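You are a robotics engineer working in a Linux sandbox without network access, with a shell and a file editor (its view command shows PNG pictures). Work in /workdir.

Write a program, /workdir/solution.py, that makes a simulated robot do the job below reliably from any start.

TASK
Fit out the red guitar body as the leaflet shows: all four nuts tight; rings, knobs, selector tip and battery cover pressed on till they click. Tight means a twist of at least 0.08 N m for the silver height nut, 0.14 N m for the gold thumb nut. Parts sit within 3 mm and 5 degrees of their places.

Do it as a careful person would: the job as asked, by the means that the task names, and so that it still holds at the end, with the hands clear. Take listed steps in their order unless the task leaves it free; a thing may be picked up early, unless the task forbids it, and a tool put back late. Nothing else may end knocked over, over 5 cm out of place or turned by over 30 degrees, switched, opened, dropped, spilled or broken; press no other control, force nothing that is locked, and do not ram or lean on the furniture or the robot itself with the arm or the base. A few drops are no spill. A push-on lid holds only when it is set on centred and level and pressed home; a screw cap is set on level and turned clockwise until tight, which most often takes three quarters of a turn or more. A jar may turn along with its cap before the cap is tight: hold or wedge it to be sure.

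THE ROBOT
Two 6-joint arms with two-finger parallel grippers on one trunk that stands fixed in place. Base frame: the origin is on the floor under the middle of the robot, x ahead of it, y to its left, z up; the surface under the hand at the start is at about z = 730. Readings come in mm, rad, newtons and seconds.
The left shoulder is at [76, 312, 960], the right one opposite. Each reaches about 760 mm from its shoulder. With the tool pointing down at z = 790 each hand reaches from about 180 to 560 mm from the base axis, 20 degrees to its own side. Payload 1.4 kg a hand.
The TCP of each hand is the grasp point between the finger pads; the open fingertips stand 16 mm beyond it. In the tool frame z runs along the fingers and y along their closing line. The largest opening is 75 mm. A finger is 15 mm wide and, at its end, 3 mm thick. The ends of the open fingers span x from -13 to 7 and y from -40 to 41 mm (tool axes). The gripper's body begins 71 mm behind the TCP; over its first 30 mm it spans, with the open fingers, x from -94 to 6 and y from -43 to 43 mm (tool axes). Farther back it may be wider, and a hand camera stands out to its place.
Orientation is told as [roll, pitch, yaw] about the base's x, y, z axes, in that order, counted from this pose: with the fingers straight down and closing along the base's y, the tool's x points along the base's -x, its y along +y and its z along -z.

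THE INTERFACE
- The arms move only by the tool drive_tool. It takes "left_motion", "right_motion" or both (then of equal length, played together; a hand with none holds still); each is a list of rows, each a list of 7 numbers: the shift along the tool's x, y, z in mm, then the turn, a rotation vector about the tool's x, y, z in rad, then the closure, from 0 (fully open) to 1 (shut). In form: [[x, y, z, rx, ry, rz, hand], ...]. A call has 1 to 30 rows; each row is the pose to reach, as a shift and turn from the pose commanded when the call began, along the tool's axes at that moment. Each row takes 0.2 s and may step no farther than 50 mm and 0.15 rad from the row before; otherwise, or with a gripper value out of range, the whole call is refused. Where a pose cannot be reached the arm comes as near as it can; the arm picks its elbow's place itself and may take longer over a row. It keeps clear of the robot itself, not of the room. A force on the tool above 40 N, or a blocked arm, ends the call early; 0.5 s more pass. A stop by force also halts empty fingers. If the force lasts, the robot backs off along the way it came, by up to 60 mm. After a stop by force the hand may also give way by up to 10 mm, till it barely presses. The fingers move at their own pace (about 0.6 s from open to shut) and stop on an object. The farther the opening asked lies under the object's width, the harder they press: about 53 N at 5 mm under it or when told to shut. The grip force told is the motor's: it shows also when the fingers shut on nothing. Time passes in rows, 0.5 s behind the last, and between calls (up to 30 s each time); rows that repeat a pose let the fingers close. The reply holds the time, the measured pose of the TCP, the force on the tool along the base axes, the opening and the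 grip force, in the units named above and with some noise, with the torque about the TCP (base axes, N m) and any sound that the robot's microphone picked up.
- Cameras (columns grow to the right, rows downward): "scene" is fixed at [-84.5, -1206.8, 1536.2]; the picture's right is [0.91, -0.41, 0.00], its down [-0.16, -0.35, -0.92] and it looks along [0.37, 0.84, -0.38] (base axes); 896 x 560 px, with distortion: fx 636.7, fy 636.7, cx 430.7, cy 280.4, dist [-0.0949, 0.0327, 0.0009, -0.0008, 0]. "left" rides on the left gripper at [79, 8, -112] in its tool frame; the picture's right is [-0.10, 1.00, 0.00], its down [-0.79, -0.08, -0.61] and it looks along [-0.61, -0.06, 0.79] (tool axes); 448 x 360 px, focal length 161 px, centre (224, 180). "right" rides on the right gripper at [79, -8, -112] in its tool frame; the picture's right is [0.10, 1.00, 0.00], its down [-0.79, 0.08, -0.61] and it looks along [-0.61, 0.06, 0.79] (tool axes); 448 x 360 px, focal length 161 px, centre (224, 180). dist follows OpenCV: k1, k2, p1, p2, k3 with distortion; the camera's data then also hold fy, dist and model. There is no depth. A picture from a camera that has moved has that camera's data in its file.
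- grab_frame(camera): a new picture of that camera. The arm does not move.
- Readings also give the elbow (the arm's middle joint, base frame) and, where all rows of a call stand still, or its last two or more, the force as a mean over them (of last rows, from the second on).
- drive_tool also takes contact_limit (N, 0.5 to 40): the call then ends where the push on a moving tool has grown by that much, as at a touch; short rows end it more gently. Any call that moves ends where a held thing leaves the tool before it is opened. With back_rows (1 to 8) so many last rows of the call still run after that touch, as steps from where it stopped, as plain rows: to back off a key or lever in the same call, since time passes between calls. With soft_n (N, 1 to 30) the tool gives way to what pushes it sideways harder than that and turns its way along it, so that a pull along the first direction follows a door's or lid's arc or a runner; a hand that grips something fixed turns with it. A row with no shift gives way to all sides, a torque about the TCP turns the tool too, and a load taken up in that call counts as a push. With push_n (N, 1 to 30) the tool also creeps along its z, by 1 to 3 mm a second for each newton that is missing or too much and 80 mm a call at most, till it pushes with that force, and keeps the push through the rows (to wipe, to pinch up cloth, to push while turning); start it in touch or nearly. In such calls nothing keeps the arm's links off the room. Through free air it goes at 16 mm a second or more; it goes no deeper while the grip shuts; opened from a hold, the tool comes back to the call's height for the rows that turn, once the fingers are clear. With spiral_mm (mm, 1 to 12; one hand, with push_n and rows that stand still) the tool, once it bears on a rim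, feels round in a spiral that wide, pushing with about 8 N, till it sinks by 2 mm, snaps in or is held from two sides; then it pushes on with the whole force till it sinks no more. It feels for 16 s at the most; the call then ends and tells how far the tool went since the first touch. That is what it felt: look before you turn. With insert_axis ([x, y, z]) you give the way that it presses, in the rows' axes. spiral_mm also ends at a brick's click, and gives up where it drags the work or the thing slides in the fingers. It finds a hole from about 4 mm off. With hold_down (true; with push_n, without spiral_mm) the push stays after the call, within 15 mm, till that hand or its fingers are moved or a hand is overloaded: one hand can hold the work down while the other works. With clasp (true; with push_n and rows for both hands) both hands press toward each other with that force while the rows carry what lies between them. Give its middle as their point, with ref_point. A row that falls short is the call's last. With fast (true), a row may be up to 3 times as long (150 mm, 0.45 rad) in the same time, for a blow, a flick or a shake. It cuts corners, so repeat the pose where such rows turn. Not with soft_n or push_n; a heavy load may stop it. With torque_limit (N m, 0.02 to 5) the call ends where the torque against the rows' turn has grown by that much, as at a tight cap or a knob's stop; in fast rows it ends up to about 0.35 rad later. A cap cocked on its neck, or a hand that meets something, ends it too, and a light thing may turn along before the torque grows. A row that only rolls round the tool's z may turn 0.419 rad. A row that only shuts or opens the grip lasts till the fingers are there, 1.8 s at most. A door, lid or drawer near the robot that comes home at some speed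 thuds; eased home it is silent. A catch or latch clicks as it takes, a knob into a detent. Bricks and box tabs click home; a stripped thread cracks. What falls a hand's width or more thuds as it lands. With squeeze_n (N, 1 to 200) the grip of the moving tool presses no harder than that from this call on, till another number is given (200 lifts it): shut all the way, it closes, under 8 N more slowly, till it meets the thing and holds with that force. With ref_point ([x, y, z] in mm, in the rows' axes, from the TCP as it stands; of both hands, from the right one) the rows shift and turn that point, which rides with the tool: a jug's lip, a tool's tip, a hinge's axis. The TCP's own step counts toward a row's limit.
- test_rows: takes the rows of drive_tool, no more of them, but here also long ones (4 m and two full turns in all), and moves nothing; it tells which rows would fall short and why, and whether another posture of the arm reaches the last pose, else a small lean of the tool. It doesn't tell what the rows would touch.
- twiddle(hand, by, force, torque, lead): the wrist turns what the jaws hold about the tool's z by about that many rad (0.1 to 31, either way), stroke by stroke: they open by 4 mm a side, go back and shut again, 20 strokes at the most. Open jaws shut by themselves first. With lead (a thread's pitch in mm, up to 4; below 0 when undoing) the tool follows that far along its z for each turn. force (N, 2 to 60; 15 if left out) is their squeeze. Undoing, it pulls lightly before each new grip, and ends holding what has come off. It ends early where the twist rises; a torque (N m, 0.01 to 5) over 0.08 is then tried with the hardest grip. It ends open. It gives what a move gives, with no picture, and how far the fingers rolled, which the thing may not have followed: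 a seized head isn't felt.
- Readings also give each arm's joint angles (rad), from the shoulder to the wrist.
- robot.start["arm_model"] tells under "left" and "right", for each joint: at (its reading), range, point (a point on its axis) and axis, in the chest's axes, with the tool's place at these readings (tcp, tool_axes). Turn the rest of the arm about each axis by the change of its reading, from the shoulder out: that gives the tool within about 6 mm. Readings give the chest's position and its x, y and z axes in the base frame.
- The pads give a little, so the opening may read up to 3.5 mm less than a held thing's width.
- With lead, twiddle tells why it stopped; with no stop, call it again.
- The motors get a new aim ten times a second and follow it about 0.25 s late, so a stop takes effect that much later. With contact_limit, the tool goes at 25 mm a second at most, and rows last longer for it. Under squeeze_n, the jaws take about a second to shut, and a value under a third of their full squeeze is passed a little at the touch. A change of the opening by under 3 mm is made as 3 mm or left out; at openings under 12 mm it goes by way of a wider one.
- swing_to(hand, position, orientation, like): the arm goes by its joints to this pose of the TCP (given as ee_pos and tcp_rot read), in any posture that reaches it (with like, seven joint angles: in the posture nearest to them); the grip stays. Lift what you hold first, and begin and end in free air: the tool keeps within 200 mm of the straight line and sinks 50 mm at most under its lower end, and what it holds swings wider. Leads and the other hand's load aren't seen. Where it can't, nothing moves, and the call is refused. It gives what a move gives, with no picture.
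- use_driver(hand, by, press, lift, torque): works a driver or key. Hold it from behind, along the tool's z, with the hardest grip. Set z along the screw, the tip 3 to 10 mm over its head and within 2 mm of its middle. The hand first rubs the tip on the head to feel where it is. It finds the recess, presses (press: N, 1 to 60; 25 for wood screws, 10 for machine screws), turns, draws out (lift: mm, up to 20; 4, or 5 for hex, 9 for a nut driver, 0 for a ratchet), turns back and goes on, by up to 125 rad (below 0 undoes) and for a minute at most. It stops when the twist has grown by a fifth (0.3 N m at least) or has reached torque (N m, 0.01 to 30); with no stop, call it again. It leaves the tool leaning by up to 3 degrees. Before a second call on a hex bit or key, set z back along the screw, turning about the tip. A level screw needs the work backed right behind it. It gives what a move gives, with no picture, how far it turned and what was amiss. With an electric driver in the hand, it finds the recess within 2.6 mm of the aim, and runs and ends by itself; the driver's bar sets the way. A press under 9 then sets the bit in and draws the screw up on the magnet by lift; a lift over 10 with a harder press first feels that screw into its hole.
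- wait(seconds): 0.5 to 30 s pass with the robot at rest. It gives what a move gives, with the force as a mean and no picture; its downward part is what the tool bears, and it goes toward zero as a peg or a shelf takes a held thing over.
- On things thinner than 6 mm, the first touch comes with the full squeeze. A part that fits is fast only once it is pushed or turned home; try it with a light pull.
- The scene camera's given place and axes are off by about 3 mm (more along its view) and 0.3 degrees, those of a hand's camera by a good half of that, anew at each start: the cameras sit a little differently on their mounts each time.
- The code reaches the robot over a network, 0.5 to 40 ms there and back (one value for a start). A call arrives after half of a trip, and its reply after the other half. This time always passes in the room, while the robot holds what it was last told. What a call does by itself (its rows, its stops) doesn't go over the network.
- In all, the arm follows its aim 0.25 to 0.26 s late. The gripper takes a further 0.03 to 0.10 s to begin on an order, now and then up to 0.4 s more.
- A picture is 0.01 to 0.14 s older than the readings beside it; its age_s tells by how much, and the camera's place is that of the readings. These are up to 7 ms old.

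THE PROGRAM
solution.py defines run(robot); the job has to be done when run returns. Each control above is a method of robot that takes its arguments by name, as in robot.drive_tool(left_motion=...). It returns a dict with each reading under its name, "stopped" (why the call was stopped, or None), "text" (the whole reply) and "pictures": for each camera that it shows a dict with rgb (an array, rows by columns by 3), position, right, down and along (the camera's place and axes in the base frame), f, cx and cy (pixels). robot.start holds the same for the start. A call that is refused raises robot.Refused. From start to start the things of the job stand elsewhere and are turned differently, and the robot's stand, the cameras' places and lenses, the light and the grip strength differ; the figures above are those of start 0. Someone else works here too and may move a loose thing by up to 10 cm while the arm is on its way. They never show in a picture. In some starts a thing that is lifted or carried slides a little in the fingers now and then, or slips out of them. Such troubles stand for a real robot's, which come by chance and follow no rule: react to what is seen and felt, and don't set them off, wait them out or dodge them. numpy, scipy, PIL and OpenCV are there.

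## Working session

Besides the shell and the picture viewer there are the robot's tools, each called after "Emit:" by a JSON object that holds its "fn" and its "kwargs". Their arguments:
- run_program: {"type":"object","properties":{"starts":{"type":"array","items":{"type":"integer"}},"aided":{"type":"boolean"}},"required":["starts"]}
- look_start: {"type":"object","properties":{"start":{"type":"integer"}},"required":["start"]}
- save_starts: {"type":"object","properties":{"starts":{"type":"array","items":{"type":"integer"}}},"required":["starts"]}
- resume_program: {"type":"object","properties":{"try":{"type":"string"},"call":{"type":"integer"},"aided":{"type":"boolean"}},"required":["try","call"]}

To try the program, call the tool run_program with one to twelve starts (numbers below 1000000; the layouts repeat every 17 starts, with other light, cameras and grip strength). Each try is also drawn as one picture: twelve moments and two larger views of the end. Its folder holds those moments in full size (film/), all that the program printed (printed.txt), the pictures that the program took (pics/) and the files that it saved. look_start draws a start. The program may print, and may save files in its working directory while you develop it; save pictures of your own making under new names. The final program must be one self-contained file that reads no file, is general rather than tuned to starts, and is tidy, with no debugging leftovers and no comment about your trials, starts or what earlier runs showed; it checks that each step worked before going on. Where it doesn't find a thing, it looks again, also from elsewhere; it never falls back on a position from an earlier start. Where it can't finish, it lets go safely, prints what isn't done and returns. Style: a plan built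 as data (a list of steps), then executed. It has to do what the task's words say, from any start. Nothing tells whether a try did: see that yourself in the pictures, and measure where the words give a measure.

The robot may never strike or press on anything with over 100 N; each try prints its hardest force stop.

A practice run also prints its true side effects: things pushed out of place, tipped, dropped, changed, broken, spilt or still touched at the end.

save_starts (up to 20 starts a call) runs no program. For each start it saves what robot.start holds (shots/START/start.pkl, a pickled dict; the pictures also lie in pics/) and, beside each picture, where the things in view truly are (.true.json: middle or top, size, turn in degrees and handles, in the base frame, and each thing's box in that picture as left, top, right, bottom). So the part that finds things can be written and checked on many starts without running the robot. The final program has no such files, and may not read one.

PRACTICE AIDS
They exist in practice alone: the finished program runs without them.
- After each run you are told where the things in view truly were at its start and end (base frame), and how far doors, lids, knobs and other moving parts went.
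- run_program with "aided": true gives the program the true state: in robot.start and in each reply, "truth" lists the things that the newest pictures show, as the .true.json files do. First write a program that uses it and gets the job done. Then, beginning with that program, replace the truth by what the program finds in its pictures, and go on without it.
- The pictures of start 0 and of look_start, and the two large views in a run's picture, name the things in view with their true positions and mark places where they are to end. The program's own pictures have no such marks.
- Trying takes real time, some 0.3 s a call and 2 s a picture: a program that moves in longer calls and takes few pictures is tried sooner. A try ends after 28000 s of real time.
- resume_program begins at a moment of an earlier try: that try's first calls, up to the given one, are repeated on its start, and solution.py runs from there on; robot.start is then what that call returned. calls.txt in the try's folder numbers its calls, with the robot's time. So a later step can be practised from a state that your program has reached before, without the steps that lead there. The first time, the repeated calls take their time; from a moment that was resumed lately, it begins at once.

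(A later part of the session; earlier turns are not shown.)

```bash
cd /workdir && tail -n 30 tmp/net1.log | cut -c1-200 && wc -l dev/*.py exp/*.py *.py
```

```text
100 8s loss 0.3664 up 0.335 [0.97 0.22 0.   0.   0.   0.   0.   0.   0.   0.   0.   0.   0.   0.  ]
1000 71s loss 0.5462 up 0.247 [0.97 0.6  0.06 0.03 0.36 0.25 0.03 0.29 0.19 0.07 0.05 0.02 0.18 0.18]
5000 407s loss 0.3017 up 0.208 [0.93 0.63 0.16 0.4  0.36 0.59 0.52 0.43 0.3  0.27 0.42 0.02 0.37 0.5 ]
10000 776s loss 0.2632 up 0.230 [0.98 0.6  0.31 0.35 0.44 0.68 0.72 0.58 0.41 0.26 0.42 0.11 0.37 0.52]
15000 1153s loss 0.2413 up 0.188 [0.98 0.72 0.34 0.44 0.61 0.63 0.75 0.65 0.77 0.4  0.3  0.21 0.43 0.6 ]
20000 1541s loss 0.2258 up 0.185 [0.99 0.71 0.34 0.56 0.55 0.69 0.79 0.65 0.61 0.33 0.5  0.24 0.48 0.57]
25000 1926s loss 0.1987 up 0.143 [0.98 0.79 0.32 0.54 0.63 0.69 0.82 0.7  0.69 0.43 0.6  0.14 0.54 0.57]
   197 dev/10_geom.py
   133 dev/20_shapes.py
   134 dev/25_kinds.py
   122 dev/30_fit.py
   162 dev/40_arm.py
   206 dev/45_hand.py
    59 dev/50_body.py
   165 dev/55_plan.py
   184 dev/70_act.py
    28 dev/base0.py
    73 dev/base1.py
    25 dev/kin0.py
    15 exp/cal.py
    30 exp/dev.py
    48 exp/glide.py
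    14 exp/m1.py
    25 exp/m2.py
    31 exp/m3.py
    52 exp/m4.py
    21 exp/rec.py
    36 exp/survey.py
    11 exp/truth.py
     5 build.py
    45 label.py
    32 label2.py
    54 label3.py
    43 lib.py
   113 net.py
    32 off.py
     7 rl.py
  1491 solution.py
    34 tools.py
    15 truthlist.py
    13 vl.py
  3655 total
```

```bash
cd /workdir && cat dev/10_geom.py dev/20_shapes.py dev/25_kinds.py
```

```text
import base64
import contextlib
import functools
import itertools
import zlib
from dataclasses import dataclass, field
from types import SimpleNamespace

import cv2
import numpy as np
from scipy.spatial import ConvexHull

# ---------------------------------------------------------------- geometry

X, Y, Z = np.eye(3)
DOWN = np.diag([-1.0, 1.0, -1.0])  # tool axes with the fingers straight down


def unit(v):
    return v / (np.linalg.norm(v, axis=-1, keepdims=True) + 1e-12)


def cross(a, b):
    i, j = [1, 2, 0], [2, 0, 1]
    return a[..., i] * b[..., j] - a[..., j] * b[..., i]


def rot(vector):
    return cv2.Rodrigues(np.array(vector, float))[0]


def rotvec(R):
    return cv2.Rodrigues(np.ascontiguousarray(R, float))[0].ravel()


def frame(p=(0, 0, 0), R=np.eye(3)):
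    T = np.eye(4)
    T[:3, :3], T[:3, 3] = R, p
    return T


def inv(T):
    return frame(-T[:3, :3].T @ T[:3, 3], T[:3, :3].T)


def apply(T, points):
    return np.asarray(points, float) @ T[:3, :3].T + T[:3, 3]


def nudge(T, twist):
    """T shifted by twist[:3] and turned about its own origin by twist[3:], in world axes."""
    return frame(T[:3, 3] + twist[:3], rot(twist[3:]) @ T[:3, :3])


def twist_to(T, goal):
    return np.r_[goal[:3, 3] - T[:3, 3], rotvec(goal[:3, :3] @ T[:3, :3].T)]


def carry(origin, other):
    """The matrix that turns a twist about one origin into the same motion about another."""
    M = np.eye(6)
    M[:3, 3:] = cross(np.eye(3), other - origin).T
    return M


def raised(T, height):
    return frame(T[:3, 3] + height * Z, T[:3, :3])


def angle(a, b):
    return float(np.arccos(np.clip(unit(a) @ unit(b), -1, 1)))


def turn_onto(a, b):
    """The least rotation that takes direction a to direction b."""
    axis = cross(a, b)
    if np.linalg.norm(axis) < 1e-9:
        axis = cross(a, X if abs(a[0]) < 0.9 else Y)
    return rot(unit(axis) * angle(a, b))


def spread(shift, turn):
    """A diagonal pose covariance from standard deviations in mm and rad."""
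    return np.diag(np.r_[np.broadcast_to(shift, 3), np.broadcast_to(turn, 3)] ** 2.0)


def circle(r, x=0.0, y=0.0, n=24):
    t = np.arange(n) * 2 * np.pi / n
    return np.c_[x + r * np.cos(t), y + r * np.sin(t)]


def rectangle(length, width, x=0.0, y=0.0, corner=0.0):
    signs = np.array([[1, 1], [-1, 1], [-1, -1], [1, -1]])
    centres = signs * [length / 2 - corner, width / 2 - corner] + [x, y]
    if not corner:
        return centres
    t = np.arange(4)[:, None] * np.pi / 2 + np.linspace(0, np.pi / 2, 4)
    return (centres[:, None] + corner * np.stack([np.cos(t), np.sin(t)], -1)).reshape(-1, 2)


def at_height(outline, z):
    return np.c_[outline, np.full(len(outline), float(z))]


class Solid:
    """A convex body: its corners and its bounding planes."""

    def __init__(self, points):
        self.hull = ConvexHull(points)
        self.corners = np.asarray(points, float)[self.hull.vertices]
        self.planes = np.unique(self.hull.equations.round(5), axis=0)

    def blocks(self, points, eye):
        """Which lines of sight from the eye to these points pass through the body."""
        a = points @ self.planes[:, :3].T + self.planes[:, 3]
        b = (self.planes[:, :3] @ eye + self.planes[:, 3]) - a
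        t = -a / np.where(np.abs(b) < 1e-9, 1e-9, b)
        enter = np.where(b < 0, t, 0).max(1)
        leave = np.where(b >= 0, t, 1).min(1)
        return (leave - enter) * np.linalg.norm(eye - points, axis=1) > 0.5

    def gap(self, points):
        """A lower bound of each point's distance from the body; negative inside."""
        return (points @ self.planes[:, :3].T + self.planes[:, 3]).max(-1)


class Shape:
    """Convex solids, and samples along the edges that a picture of them may show.

    A sample is a row: point, direction, the normals of the two faces, whether it shows
    only as an outline, weight, and whether it is a pocket's rim (dark inside).
    """

    def __init__(self, step=2.5):
        self.step, self.solids, self.edges = step, [], np.zeros((0, 15))

    def line(self, a, b, n1, n2, smooth=False, weight=1.0, rim=False):
        length = np.linalg.norm(b - a)
        n = max(1, round(length / self.step))
        points = a + (b - a) * ((np.arange(n) + 0.5) / n)[:, None]
        rest = np.r_[unit(b - a), n1, n2, smooth, weight * length / n / self.step, rim]
        self.edges = np.vstack([self.edges, np.c_[points, np.tile(rest, (n, 1))]])
        return self

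    def solid(self, *layers, weight=1.0):
        """Add the convex hull of (outline, height) layers."""
        body = Solid(np.vstack([at_height(*layer) for layer in layers]))
        self.solids.append(body)
        hull = body.hull
        for i, j in np.ndindex(hull.neighbors.shape):
            k = hull.neighbors[i, j]
            n1, n2 = hull.equations[i, :3], hull.equations[k, :3]
            if weight and k > i and n1 @ n2 < 0.9999:
                a, b = hull.points[np.delete(hull.simplices[i], j)]
                self.line(a, b, n1, n2, n1 @ n2 > 0.6, weight)
        return self

    def prism(self, outline, low, high, weight=1.0):
        return self.solid((outline, low), (outline, high), weight=weight)

    def lathe(self, *profile, x=0.0, y=0.0, weight=1.0):
        """Add a turned body from (radius, height) pairs."""
        n = 24 if max(r for r, _ in profile) > 4 else 12
        return self.solid(*[(circle(r, x, y, n), z) for r, z in profile], weight=weight)

    def mark(self, outline, z, side=1, weight=1.0, rim=False):
        """Add a closed line on a face that looks up (side 1) or down (side -1)."""
        points = at_height(outline, z)
        for a, b in zip(points, np.roll(points, -1, 0)):
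            self.line(a, b, side * Z, side * Z, False, weight, rim)
        return self

    def corners(self):
        return np.vstack([body.corners for body in self.solids])

    def blocks(self, points, eye):
        hidden = np.zeros(len(points), bool)
        for body in self.solids:
            hidden |= body.blocks(points, eye)
        return hidden

    def gap(self, points):
        return np.min([body.gap(points) for body in self.solids], 0)

    def seen_from(self, eye):
        """The edge samples that an eye at this place in the shape's own frame can see."""
        e = self.edges
        sight = unit(eye - e[:, :3])
        f1, f2 = (sight * e[:, 6:9]).sum(1), (sight * e[:, 9:12]).sum(1)
        e = e[np.where(e[:, 12] > 0, f1 * f2 < 0, np.maximum(f1, f2) > 0.12)]
        return e[~self.blocks(e[:, :3] + 0.1 * (e[:, 6:9] + e[:, 9:12]), eye)]

    def outline_only(self):
        shape = Shape()
        shape.edges = self.edges
        return shape


# ---------------------------------------------------------------- the things of the job (mm)

TABLE_Z, BOARD_Z, BODY_Z = 730.0, 742.0, 778.0
SHAFT_X = 27.6


def pickup_shape():
    side, face = rectangle(38, 70, corner=2), rectangle(36, 68, corner=1)
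    shape = Shape().solid((side, -13), (side, 12), (face, 13)).mark(rectangle(37, 69), 13.2, weight=0.5)
    for x in (-9.2, 9.2):
        for y in (np.arange(6) - 2.5) * 10.45:
            shape.mark(circle(2.5, x, y, 6), 13.2, weight=0.6)
    return shape


def bar_shape(width, length, half, y, bore):
    shape = Shape().prism(rectangle(width, length), -half, half)
    return shape.mark(circle(bore, 0, y, 10), half).mark(circle(bore, 0, -y, 10), half)


def plate_shape():
    shape = Shape().prism(rectangle(92, 30, corner=9), -2, 1.3)
    for x in (-SHAFT_X, SHAFT_X):
        shape.lathe((8.5, -16.5), (10, -15), (10, -2), x=x, weight=0.5)
        shape.lathe((2.7, 1.3), (2.7, 13.6), (1, 16.5), x=x, weight=1.5)
    return shape


def selector_shape():
    shape = Shape(2).lathe((8.6, -21), (8.6, -6), weight=0.6).lathe((16, -6), (16, -4.4))
    return shape.lathe((7.5, -4.4), (7.5, 5)).lathe((1.8, 5), (1.8, 19.5), (0.7, 21), weight=1.5)


def battery_shape():
    return Shape().prism(rectangle(44.8, 25.4, -1.5), -8.5, 8.5).prism(rectangle(3, 18, 22.4), -3, 3, weight=0)


def ring_shape():
    outer, inner = rectangle(52, 92), rectangle(39.6, 72.1)
    shape = Shape()
    shape.edges = Shape().prism(outer, -4, 4).mark(inner, 4).mark(inner, -4).edges
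    for i in range(4):
        shape.prism(np.array([outer[i - 1], outer[i], inner[i], inner[i - 1]]), -4, 4, weight=0)
    return shape


def nut_shape(r, half, bore):
    shape = Shape(2).lathe((r, -half), (r, half))
    return shape.mark(circle(bore, n=10), half).mark(circle(bore, n=10), -half, -1)


def knob_shape():
    shape = Shape(2).lathe((10.7, -8.5), (10.2, 5.5), (8.8, 8.5))
    return shape.mark(circle(8.4), 8.5, weight=1.5).mark(circle(3.2, n=10), -8.5, -1, weight=0.3)


def tip_shape():
    dome = [(5.8 * np.cos(t), 5.4 + 4.1 * np.sin(t)) for t in (0, 0.45, 0.9, 1.35)]
    return Shape(1.5).lathe((6, -9.5), *dome).mark(circle(2.1, n=10), -9.5, -1)


def cover_shape():
    shape = Shape().prism(rectangle(66, 58, corner=2.7), -4, -0.9)
    return shape.prism(rectangle(33, 11.2), -0.9, 9, weight=0.4).prism(rectangle(56, 48), -9, -4, weight=0)


def finger_shape(side):
    """One finger about the TCP, with its inner face at y = 0, and the outline that the camera sees."""
    def section(front, back, outer, outer_back):
        return np.array([[front, 0], [front, outer], [back, outer_back], [back, 0]]) * [1, side]
    waist = (section(7, -22, 5.2, 3), -7)
    shape = Shape(2).solid((section(7, -5, 2, 2), 15.5), waist, weight=0)
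    shape.solid(waist, (section(8, -80, 26, 12), -64), weight=0)
    facing = unit(np.array([0.6, 0, -0.8]))
    for nodes in ([[8.1, 0.7, 13.7], [6.8, 4.2, 3.5], [6.8, 5.2, -7.5], [7.7, 20.4, -47.5]],
                  [[-3.7, -0.4, 13.7], [-17, -0.4, -1.5], [-49.5, 1.9, -37.5]]):
        nodes = np.array(nodes) * [1, side, 1]
        for a, b in zip(nodes, nodes[1:]):
            shape.line(a, b, facing, facing)
    return shape


FINGERS = {side: finger_shape(side) for side in (-1, 1)}
PALM = Shape().prism(rectangle(104, 96, -42), -101, -60, weight=0).lathe((34, -240), (34, -101), x=-44, weight=0)


def hand_pieces(width):
    return [(FINGERS[side], frame([0, side * width / 2, 0])) for side in (-1, 1)] + [(PALM, np.eye(4))]


# The guitar body's frame lies in its top face, with x toward the neck.
OUTLINE = np.array([
    (-170, 0), (-167, 35), (-160, 66), (-144, 97), (-119, 118), (-91, 126), (-56, 124), (-35, 114), (-10, 97),
    (10, 90), (30, 88), (50, 93), (81, 104), (116, 108), (147, 102), (167, 90), (172, 77), (162, 60), (131, 50),
    (111, 35), (106, 19), (106, -22), (94, -48), (107, -73), (107, -94), (93, -106), (71, -109), (40, -100),
    (15, -90), (-5, -87), (-30, -92), (-56, -106), (-81, -123), (-111, -126), (-137, -117), (-154, -97),
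    (-165, -63), (-169, -30)], float)
BOARD = rectangle(850, 330, 3.2, -20.1)
TAIL_X, TAIL_Y, TAIL_TOP = -126.5, 41.0, 25.0
BRIDGE_X, BRIDGE_Y, BRIDGE_TOP = -79.3, 37.0, 21.0
PICKUP_X = (-28.5, 47.6)
PLATE_AT, BATTERY_AT, SELECTOR_AT = (-94.0, -83.1), (-88.5, 88.0), (65.7, -78.2)


def pocket_shapes():
    corner = np.array([[49.5, 27.4], [21.2, 27.4], [21.2, 48]]) / 2
    half = np.vstack([corner, corner[::-1] * [-1, 1]])
    outlines = {"silver pickup": rectangle(38.9, 70.9, PICKUP_X[0]), "black pickup": rectangle(38.9, 70.9, PICKUP_X[1]),
                "plate": rectangle(79.2, 21.7, *PLATE_AT), "battery": np.vstack([half, -half]) + BATTERY_AT,
                "selector": circle(9.5, *SELECTOR_AT, 16)}
    return {name: Shape(3).mark(outline, 0, rim=True) for name, outline in outlines.items()}


def body_shape():
    shape, depth = Shape(), BOARD_Z - BODY_Z
    x, y = OUTLINE.T
    for part in (x <= -30, (x >= -35) & (x <= 50), (x >= 30) & (y > 0), (x >= 40) & (x <= 107) & (y < 95)):
        shape.prism(OUTLINE[part], depth, -0.5, weight=0)
    return shape


def posts_shape():
    shape = Shape(2)
    for x, y, top in ((TAIL_X, TAIL_Y, TAIL_TOP), (BRIDGE_X, BRIDGE_Y, BRIDGE_TOP)):
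        for side in (-1, 1):
            shape.lathe((2.2, 0), (2.2, top - 1.5), (1, top), x=x, y=side * y)
    return shape


POCKETS, BODY, POSTS = pocket_shapes(), body_shape(), posts_shape()
BOARD_EDGE = Shape(10).mark(BOARD, BOARD_Z - BODY_Z, weight=0.7)
BOARD_EDGE.solids = BODY.solids


# ---------------------------------------------------------------- the parts and the ways to hold them

FULL_OPENING = 75.0
ROUND = 24  # so many turns about its axis stand for all those of a round part
PAD = np.array([[7, 16], [-5, 16], [-24, -10], [7, -10]], float)  # a finger's inner face (x, z)
LEANS = 48  # steps of the fingers' direction about the closing line


def hand_points():
    """Points on the hand, with the side (-1, 0 or 1) with which each opens and whether it is a fingertip's."""
    finger = [(x, y, 16, 1) for x in (-5, -1, 3, 7) for y in (0, 2.5)]
    finger += [(x, y, z, 1) for back, outer, z in ((-9, 3.4, 11), (-13, 4, 6), (-17, 4.6, 0), (-22, 5.2, -7))
               for x in (back, 7) for y in (0, outer)]
    finger += [(x, y, z, 0) for back, outer, z in ((-36, 10, -21), (-50, 15, -35), (-65, 20, -50), (-80, 25, -64))
               for x, y in ((back, 0), (back, outer / 2), (back / 2, outer * 0.7), (8, 0), (8, outer))]
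    points = [(x, side * y, z, side, tip) for x, y, z, tip in finger for side in (-1, 1)]
    body = [(x, z) for x in (-94, -70, -45, -20, 8) for z in (-66,)] + [(-94, -101), (8, -101)]
    points += [(x, y, z, 0, 0) for x, z in body for y in np.linspace(-48, 48, 6)]
    camera = ((58, -108), (72, -98), (88, -104), (100, -120))
    points += [(x, y, z, 0, 0) for x, z in camera for y in np.linspace(-30, 30, 4)]
    points += [(-44 + x, y, z, 0, 0) for z in (-150, -230) for x, y in circle(36, n=6)]
    points = np.array(points, float)
    return points[:, :3], points[:, 3:4] * Y, points[:, 4] > 0


HAND, HAND_SIDE, HAND_TIP = hand_points()


def hand_at(width):
    return HAND + HAND_SIDE * np.asarray(width, float)[..., None, None] / 2


@dataclass(eq=False)
class Pinch:
    """Two opposite sides of a part: the middle between them, the closing line, the width,
    and half of the line along which the pads should touch."""
    centre: tuple
    axis: np.ndarray
    width: float
    line: np.ndarray
    cost: float = 0.0
    room: float = 8.0  # how far each finger stands off before it closes
    final: bool = True  # whether the part can be fitted in this hold

    @property
    def opening(self):
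        return min(self.width + 2 * self.room, FULL_OPENING)


@dataclass(eq=False)
class Kind:
    name: str
    shape: Shape
    pinches: list
    turns: int = 2  # how many turns about its z leave it the same
    two_sided: bool = False  # the same upside down
    topple: float = 0.0  # the slant (rad) from which it is sure to fall upright
    rests: tuple = (Z,)  # which of its axes may point up when it is set down

    def __post_init__(self):
        self.corners = self.shape.corners()
        self.round = self.turns == ROUND
        self.radius = np.linalg.norm(self.corners[:, :2], axis=1).max()
        self.bottom, self.top = self.corners[:, 2].min(), self.corners[:, 2].max()
        alike = [rot(2 * np.pi * i / self.turns * Z) for i in range(self.turns)]
        self.alike = np.array([frame(R=R) for R in alike + [R @ rot(np.pi * Y) for R in alike if self.two_sided]])

    def grasps(self):
        """The tool's poses in the part's frame, and for each its pinch, its pad's depth and lean, and its cost."""
        edges = np.roll(PAD, -1, 0) - PAD
        inward = unit(np.c_[-edges[:, 1], edges[:, 0]])
        poses, rows = [], []
        for (i, pinch), lean in itertools.product(enumerate(self.pinches), range(LEANS)):
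            half = np.linalg.norm(pinch.line)
            across = cross(pinch.axis, unit(pinch.line))
            touch = np.linspace(-1, 1, 21)[:, None] * pinch.line + np.array([-2, 0, 2])[:, None, None] * across
            along = rot(2 * np.pi * lean / LEANS * pinch.axis) @ (-Z if abs(pinch.axis[2]) < 0.5 else X)
            R = np.c_[cross(pinch.axis, along), pinch.axis, along]
            for level, z in enumerate(np.arange(0, 25, 2.0)):
                spots = np.array([[x, z] for x in (-2, 0, 1.5, 3, 4.5, 6, 8, 10, -5, -8)])
                on_pad = (touch @ R)[None, ..., ::2] + spots[:, None, None]
                inside = np.clip(((on_pad[..., None, :] - PAD) * inward).sum(-1).min(-1) + 0.5, 0, 1)
                lengths = inside.mean(-1) * 2 * half
                held = np.minimum(0.7 * lengths.min(1) + 0.3 * lengths.mean(1), 12) - 0.03 * np.abs(spots[:, 0])
                x = spots[held.argmax(), 0]
                T = frame(pinch.centre - R @ [x, 0, z], R)
                if held.max() > 2 and self.shape.gap(apply(T, hand_at(pinch.width + 2))).min() > 0:
                    poses.append(T)
                    rows.append((i, level, lean, pinch.cost + 8 / held.max()))
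        pinch, level, lean, cost = np.array(rows).T
        pinch = pinch.astype(int)
        width, opening, final = np.array([(p.width, p.opening, p.final) for p in self.pinches])[pinch].T
        return SimpleNamespace(poses=np.array(poses), pinch=pinch, level=level.astype(int), lean=lean.astype(int),
                               cost=cost, width=width, opening=opening, final=final > 0)


PICKUP_PINCHES = [Pinch((0, 0, 3), X, 38, 10 * Z), Pinch((0, 0, 0), Y, 70, 12 * Z, 3),
                  Pinch((0, 0, 0), Z, 26, 12 * X, 1, final=False)]
SILVER_PICKUP = Kind("silver pickup", pickup_shape(), PICKUP_PINCHES, topple=0.4)
BLACK_PICKUP = Kind("black pickup", pickup_shape(), PICKUP_PINCHES, topple=0.4)
TAILPIECE = Kind("tailpiece", bar_shape(18, 102, 6.5, 41, 3.8),
                 [Pinch((0, y, 0), X, 18, 6.5 * Z, abs(y) / 15) for y in (0, -22, 22)])
BRIDGE = Kind("bridge", bar_shape(14, 92, 5, 37, 3.3),
              [Pinch((0, y, 0), X, 14, 5 * Z, abs(y) / 15) for y in (0, -20, 20)])
HEIGHT_NUT = Kind("height nut", nut_shape(9.9, 4, 2.7), [Pinch((0, 0, 0), Y, 20, 4 * Z)], ROUND, True, 0.55)
THUMB_NUT = Kind("thumb nut", nut_shape(10.4, 6, 3.3), [Pinch((0, 0, 0), Y, 21, 6 * Z)], ROUND, True, 0.55)
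RING = Kind("ring", ring_shape(),
            [Pinch((0, 0, 0), X, 52, 4 * Z), Pinch((0, 41, 0), Y, 10, 4 * Z, 1, final=False),
             Pinch((0, 41, 0), -Y, 10, 4 * Z, 1, final=False), Pinch((22.9, 0, 0), X, 6.2, 4 * Z, 1, final=False),
             Pinch((22.9, 0, 0), -X, 6.2, 4 * Z, 1, final=False)])
BATTERY = Kind("battery", battery_shape(), [Pinch((0, 0, 0), Y, 26, 8.5 * Z), Pinch((0, 0, 0), X, 48, 8.5 * Z, 1)])
SELECTOR = Kind("selector", selector_shape(), [Pinch((0, 0, 0.5), Y, 15, 4.5 * Z, room=7),
                                               Pinch((0, 0, 12), Y, 3.6, 7 * Z, 1.5, room=10)], ROUND)
PLATE = Kind("control plate", plate_shape(),
             [Pinch((0, 0, -0.3), Y, 30, 8 * X)]
             + [Pinch((SHAFT_X, 0, 8.5), rot(turn * Z) @ X, 5.4, 5 * Z, 2) for turn in np.arange(8) * np.pi / 4])
COVER = Kind("battery cover", cover_shape(), [Pinch((0, 0, 4), Y, 11.2, 5 * Z), Pinch((0, 0, 4), X, 33, 5 * Z, 0.5)])
KNOB = Kind("knob", knob_shape(), [Pinch((0, 0, -1), Y, 21, 7 * Z)], ROUND, topple=0.4)
TIP = Kind("selector tip", tip_shape(), [Pinch((0, 0, -1.5), Y, 12, 7.5 * Z)], ROUND, rests=(X,))


@dataclass(eq=False)
class Part:
    kind: Kind
    pose: np.ndarray
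    cov: np.ndarray
    fitted: bool = False

    @property
    def place(self):
        return self.pose[:3, 3]
```

```bash
cd /workdir && cat dev/30_fit.py dev/40_arm.py
```

```text
# ---------------------------------------------------------------- fitting shapes to pictures


class View:
    """A hand camera's picture, the camera's pose, and the things that hide parts of it."""

    def __init__(self, picture, pose, screens=()):
        self.rgb = np.ascontiguousarray(picture["rgb"])
        self.pixels = self.rgb.astype(np.float32)
        self.f = picture["f"]
        self.centre = np.array([picture["cx"], picture["cy"]]) - 0.5
        self.size = np.array(self.rgb.shape[1::-1])
        self.pose, self.screens = pose, list(screens)

    @property
    def eye(self):
        return self.pose[:3, 3]

    def move(self, change):
        """Correct the camera's pose, and with it that of the hand."""
        self.pose, self.tool = change @ self.pose, change @ self.tool
        self.screens = [(shape, change @ T) for shape, T in self.screens]

    def project(self, points):
        local = (points - self.eye) @ self.pose[:3, :3]
        depth = np.maximum(local[..., 2], 1.0)
        return local[..., :2] / depth[..., None] * self.f + self.centre, depth

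    def rays(self, uv):
        xy = (np.asarray(uv, float) - self.centre) / self.f
        return unit(np.concatenate([xy, np.ones_like(xy[..., :1])], -1) @ self.pose[:3, :3].T)

    def shows(self, points, margin=2, screens=()):
        uv, depth = self.project(points)
        ok = (depth > 20) & (uv > margin).all(1) & (uv < self.size - 1 - margin).all(1)
        for shape, T in [*self.screens, *screens]:
            if ok.any():
                back = inv(T)
                ok[ok] = ~shape.blocks(apply(back, points[ok]), apply(back, self.eye))
        return ok


def sample(image, uv, how=cv2.INTER_LINEAR):
    uv = uv.astype(np.float32)
    return cv2.remap(image, uv[..., 0], uv[..., 1], how, borderMode=cv2.BORDER_REPLICATE)


def edge_evidence(view, pieces, T, reach, screens=()):
    """Look across each visible model edge for colour steps.

    pieces are (shape, pose in the model's frame). Gives the edge points, the derivative of
    their offset (px) by the model's twist, their weights, and the offsets and strengths
    of the three best steps at each.
    """
    rows = []
    for shape, local in pieces:
        pose = T @ local
        e = shape.seen_from(apply(inv(pose), view.eye))
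        rows.append(np.c_[apply(pose, e[:, :3]), e[:, 3:6] @ pose[:3, :3].T, e[:, 13:]])
    e = np.vstack(rows)
    e = e[view.shows(e[:, :3], 2, screens)]
    if len(e) < 3:
        return None
    points = e[:, :3]
    uv, depth = view.project(points)
    along = view.project(points + 0.1 * e[:, 3:6])[0] - uv
    weight = e[:, 6] * np.minimum(np.linalg.norm(along, axis=1) * 10, 1.5)
    along = unit(along)
    normal = np.c_[-along[:, 1], along[:, 0]]
    steps = np.arange(-reach - 1.5, reach + 1.6, 0.5)
    line = uv[:, None] + steps[:, None] * normal[:, None]
    profile = sum(sample(view.pixels, line + s * along[:, None], cv2.INTER_CUBIC)
                  for s in (-0.8, 0, 0.8)) / 3
    change = profile[:, 3:] - profile[:, :-3]
    steps = (steps[3:] + steps[:-3]) / 2
    size = np.where(e[:, 7:] > 0, np.maximum(change[..., 0], 0) * 1.5, np.linalg.norm(change, axis=2))
    before, middle, after = size[:, :-2], size[:, 1:-1], size[:, 2:]
    peak = np.where((middle > before) & (middle >= after), middle, 0)
    offset = steps[1:-1] + 0.25 * np.clip((after - before) / (2 * middle - before - after + 1e-3), -1, 1)
    near_best = cv2.dilate(size, np.ones((1, 11), np.uint8))[:, 1:-1]
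    strength = peak ** 2 / (peak ** 2 + 18 ** 2) * np.minimum(1.6 * peak / (near_best + 1e-3), 1) ** 2
    best = np.argsort(-strength * np.exp(-0.5 * (offset / reach) ** 2), 1)[:, :3]
    pull = np.c_[normal * view.f, -((uv - view.centre) * normal).sum(1)] / depth[:, None]
    pull = pull @ view.pose[:3, :3].T
    slope = np.c_[pull, cross(points - T[:3, 3], pull)]
    return points, slope, weight, np.take_along_axis(offset, best, 1), np.take_along_axis(strength, best, 1)


@dataclass
class Fit:
    pose: np.ndarray
    information: np.ndarray  # what the pictures alone tell of the pose
    score: float = 0.0  # the share of the visible edges that were found
    amount: float = 0.0  # how much edge was visible


def fit(views, pieces, start, cov, reaches=(5, 3, 2), prior=None, screens=()):
    """Move a model from its start pose until its edges lie on those of the pictures."""
    if isinstance(pieces, Shape):
        pieces = [(pieces, np.eye(4))]
    prior = start if prior is None else prior
    stiffness = np.linalg.inv(cov)
    result = Fit(start, np.zeros((6, 6)))
    for reach in reaches:
        found = [edge_evidence(view, pieces, result.pose, reach, screens) for view in views]
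        found = [f for f in found if f is not None]
        if not found:
            break
        _, slope, weight, offset, strength = (np.concatenate(part) for part in zip(*found))
        home, step = twist_to(result.pose, prior), np.zeros(6)
        for sigma in np.geomspace(0.55 * reach, max(0.2 * reach, 0.6), 6):
            match = strength * np.exp(-0.5 * ((offset - (slope @ step)[:, None]) / sigma) ** 2)
            share = match / (match.sum(1, keepdims=True) + 0.1)
            trust = weight / max(sigma, 0.8) ** 2
            information = slope.T @ (slope * (trust * share.sum(1))[:, None])
            wish = slope.T @ (trust * (share * offset).sum(1))
            step = np.linalg.solve(information + stiffness, wish + stiffness @ home)
        match = strength * np.exp(-0.5 * ((offset - (slope @ step)[:, None]) / 0.7) ** 2)
        result = Fit(nudge(result.pose, step), information, weight @ match.max(1) / weight.sum(), weight.sum())
    return result


# ---------------------------------------------------------------- the arms

JOINTS = [0, 1, 3, 4, 5, 6]  # the readings of the six real joints
FRICTION = np.array([6, 25, 15, 12, 9, 10]) * 1e-3  # how far each joint trails its command


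def read_pose(reply, side):
    roll, pitch, yaw = reply[side + "_tcp_rot"]
    return frame(reply[side + "_ee_pos"], rot(yaw * Z) @ rot(pitch * Y) @ rot(roll * X) @ DOWN)


class Chain:
    """The kinematics of one arm: a turning shoulder, three joints in one plane, and a wrist."""

    def __init__(self, start, side):
        model = start["arm_model"][side]
        self.low, self.high = np.array(model["range"])[JOINTS].T
        self.points = np.array(model["point"])[JOINTS] + start["chest position"]
        self.axes = unit(np.array(model["axis"])[JOINTS])
        self.tool = frame(np.add(model["tcp"], start["chest position"]), np.array(model["tool_axes"]).T)
        self.tool, axes, self.points = self.links(-np.array(model["at"])[JOINTS])
        self.axes, self.tool[:3, :3] = axes.round(), self.tool[:3, :3].round()
        self.mirror, self.shoulder = -self.axes[0, 2], self.points[0]
        self.points[:, 1] = self.shoulder[1]
        self.points[4] = self.points[5] = self.points[3] + Z * (self.points[4, 2] - self.points[3, 2])
        self.wrist = apply(inv(self.tool), self.points[4]) * [1, 0, 1]
        self.tool[:3, 3] = self.points[4] - self.tool[:3, :3] @ self.wrist

    def links(self, q):
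        """The tool's pose, and each joint's axis and place."""
        R, t, axes, points = np.eye(3), np.zeros(3), [], []
        for axis, point, turn in zip(self.axes, self.points, q):
            axes.append(R @ axis)
            points.append(R @ point + t)
            R = R @ rot(axis * turn)
            t = points[-1] - R @ point
        return frame(t, R) @ self.tool, np.array(axes), np.array(points)

    def forward(self, q):
        return self.links(q)[0]

    def jacobian(self, q, origin=None):
        T, axes, points = self.links(q)
        return np.vstack([cross(axes, (T[:3, 3] if origin is None else origin) - points).T, axes.T])

    def inverse(self, T):
        """The joint angles for one pose or many; NaN where it is too far or too near."""
        offset, upper, fore, hand = np.diff(self.points[:5], axis=0)
        wrist = T[..., :3, :3] @ self.wrist + T[..., :3, 3] - self.shoulder
        azimuth = np.arctan2(wrist[..., 1], wrist[..., 0])
        c, s = np.cos(azimuth)[..., None], np.sin(azimuth)[..., None]
        out, side, up = c * T[..., 0, :3] + s * T[..., 1, :3], c * T[..., 1, :3] - s * T[..., 0, :3], T[..., 2, :3]
        pitch = np.arctan2(out[..., 2], up[..., 2]) % (2 * np.pi)
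        swing = np.arccos(np.clip(-self.mirror * side[..., 2], -1, 1))
        u = np.cos(pitch)[..., None] * out - np.sin(pitch)[..., None] * up
        roll = self.mirror * np.arctan2(u[..., 1], u[..., 0])
        r = np.hypot(wrist[..., 0], wrist[..., 1]) - offset[0] - hand[2] * np.sin(pitch)
        z = wrist[..., 2] - offset[2] - hand[2] * np.cos(pitch)
        a, b = np.linalg.norm(upper), np.linalg.norm(fore)
        cosine = (r * r + z * z - a * a - b * b) / (2 * a * b)
        bend = np.arccos(np.where(np.abs(cosine) <= 1, cosine, np.nan))
        lift = np.arctan2(r, z) - np.arctan2(b * np.sin(bend), a + b * np.cos(bend))
        elbow = bend - np.arctan2(fore[0], fore[2])
        return np.stack([-self.mirror * azimuth, lift, elbow, pitch - lift - elbow, swing, roll], -1)

    def room(self, q):
        """How far (rad) these angles stay from the joints' limits and from a straight elbow."""
        low = np.maximum(self.low, [-1.3, -9, 0.55, -9, 0.5, -9])
        high = np.minimum(self.high, [1.3, 9, 9, 9, 2.6, 9])
        return np.nan_to_num(np.minimum(q - low, high - q), nan=-1).min(-1)

    def gravity(self, q):
        """Roughly the weight's torque (N m) about each joint."""
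        T, axes, points = self.links(q)
        masses = [(1.3, points[2], 2), (1.0, points[3], 3), (0.9, apply(T, [-44, 0, -125]), 6)]
        return sum(-0.00981 * m * cross(axes, p - points)[:, 2] * (np.arange(6) < n) for m, p, n in masses)


def camera_pose(picture):
    axes = np.c_[picture["right"], picture["down"], picture["along"]]
    return frame(picture["position"], rot(rotvec(axes)))


class Geometry:
    """Where a hand and its camera truly are over the guitar body, given what the motors read.

    The unknowns are the pose of the robot's base, each joint's offset and sag, the first
    joint's play and the tool's seat. They are learnt from sightings of the body and the board.
    """

    SPREAD = np.r_[0.01, [0.03] * 2, [0.05] * 3, 0.002, 0.002, 0.008, 0.01, 0.1, [0.3] * 3, [0.002] * 3]
    USUAL = np.r_[np.zeros(6), 0.001, 0, 0.01, 0.02, -0.5, np.zeros(6)]
    BASE_SPREAD = np.array([30, 30, 3, 0.01, 0.01, 0.1])

    def __init__(self, start, side):
        self.chain = Chain(start, side)
        self.mount = inv(read_pose(start, side)) @ camera_pose(start["pictures"][side])
        self.reset(frame([0, 0, BODY_Z]))

    def reset(self, body):
        """Start anew from a rough pose of the body in the base frame."""
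        self.body, self.rough, self.errors, self.sightings = body, body, self.USUAL.copy(), []
        self.cov = np.diag(np.r_[self.BASE_SPREAD, self.SPREAD] ** 2)

    def basis(self, q, lag=0.0):
        return np.c_[np.eye(6), np.diag(self.chain.gravity(q))[:, 1:5], np.eye(6)[:, 0] * lag]

    def seat(self):
        return frame(self.errors[11:14], rot(self.errors[14:]))

    def tool(self, q, lag=0.0):
        return inv(self.body) @ self.chain.forward(q + self.basis(q, lag) @ self.errors[:11]) @ self.seat()

    def rough_joints(self, goals):
        """About the readings for each of these tool poses."""
        return self.chain.inverse(self.body @ goals) - self.errors[:6]

    def joints(self, goal):
        """The readings at which the tool is truly at the goal."""
        q = self.chain.inverse(self.body @ goal @ inv(self.seat()))
        return q - self.basis(q - self.errors[:6]) @ self.errors[:11] if np.isfinite(q).all() else q

    def slope(self, q, lag, origin):
        """How the unknowns shift and turn a frame at this origin that rides with the hand."""
        basis, T = self.basis(q, lag), self.tool(q, lag)
        back = np.kron(np.eye(2), self.body[:3, :3].T)
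        joints = back @ self.chain.jacobian(q + basis @ self.errors[:11], apply(self.body, origin))
        seat = carry(T[:3, 3], origin) @ np.kron(np.eye(2), T[:3, :3])
        wobble = joints * [8e-4, 8e-4, 8e-4, 2e-3, 2e-3, 2e-3]
        return np.c_[-carry(np.zeros(3), origin) @ back, joints @ basis, seat], wobble @ wobble.T + spread(0.2, 5e-4)

    def doubt(self, q, lag, origin=np.zeros(3)):
        """The covariance of where the hand's camera sees a frame at the origin."""
        J, noise = self.slope(q, lag, origin)
        return J @ self.cov @ J.T + noise

    def learn(self, q, lag, camera, result):
        """Take in a fit of the body to a picture that was taken to be from this camera pose."""
        noise = self.slope(q, lag, np.zeros(3))[1]
        weight = result.information @ np.linalg.inv(np.eye(6) + noise @ result.information)
        self.sightings.append((q, lag, inv(camera) @ result.pose, weight))
        stiffness = np.r_[self.BASE_SPREAD, self.SPREAD] ** -2
        for _ in range(2):
            A = np.diag(stiffness)
            b = stiffness * np.r_[twist_to(self.body, self.rough), self.USUAL - self.errors]
            for q, lag, seen, weight in self.sightings:
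                miss = twist_to(np.eye(4), self.tool(q, lag) @ self.mount @ seen)
                J = self.slope(q, lag, np.zeros(3))[0]
                weight = weight / max(1, miss @ weight @ miss / 12) ** 0.5
                A, b = A + J.T @ weight @ J, b - J.T @ weight @ miss
            self.cov = np.linalg.inv(A)
            step = self.cov @ b
            self.body, self.errors = nudge(self.body, step[:6]), self.errors + step[6:]

    def fit_mount(self, pictures, width):
        """Find the camera's place on the hand from the outline of the open fingers."""
        pieces = [(shape.outline_only(), T) for shape, T in hand_pieces(width)[:2]]
        views = [View(picture, self.mount) for picture in pictures]
        result = fit(views, pieces, np.eye(4), spread(1.7, 0.002), (7, 5, 3, 2))
        if result.score > 0.5:
            self.mount = inv(result.pose) @ self.mount
```

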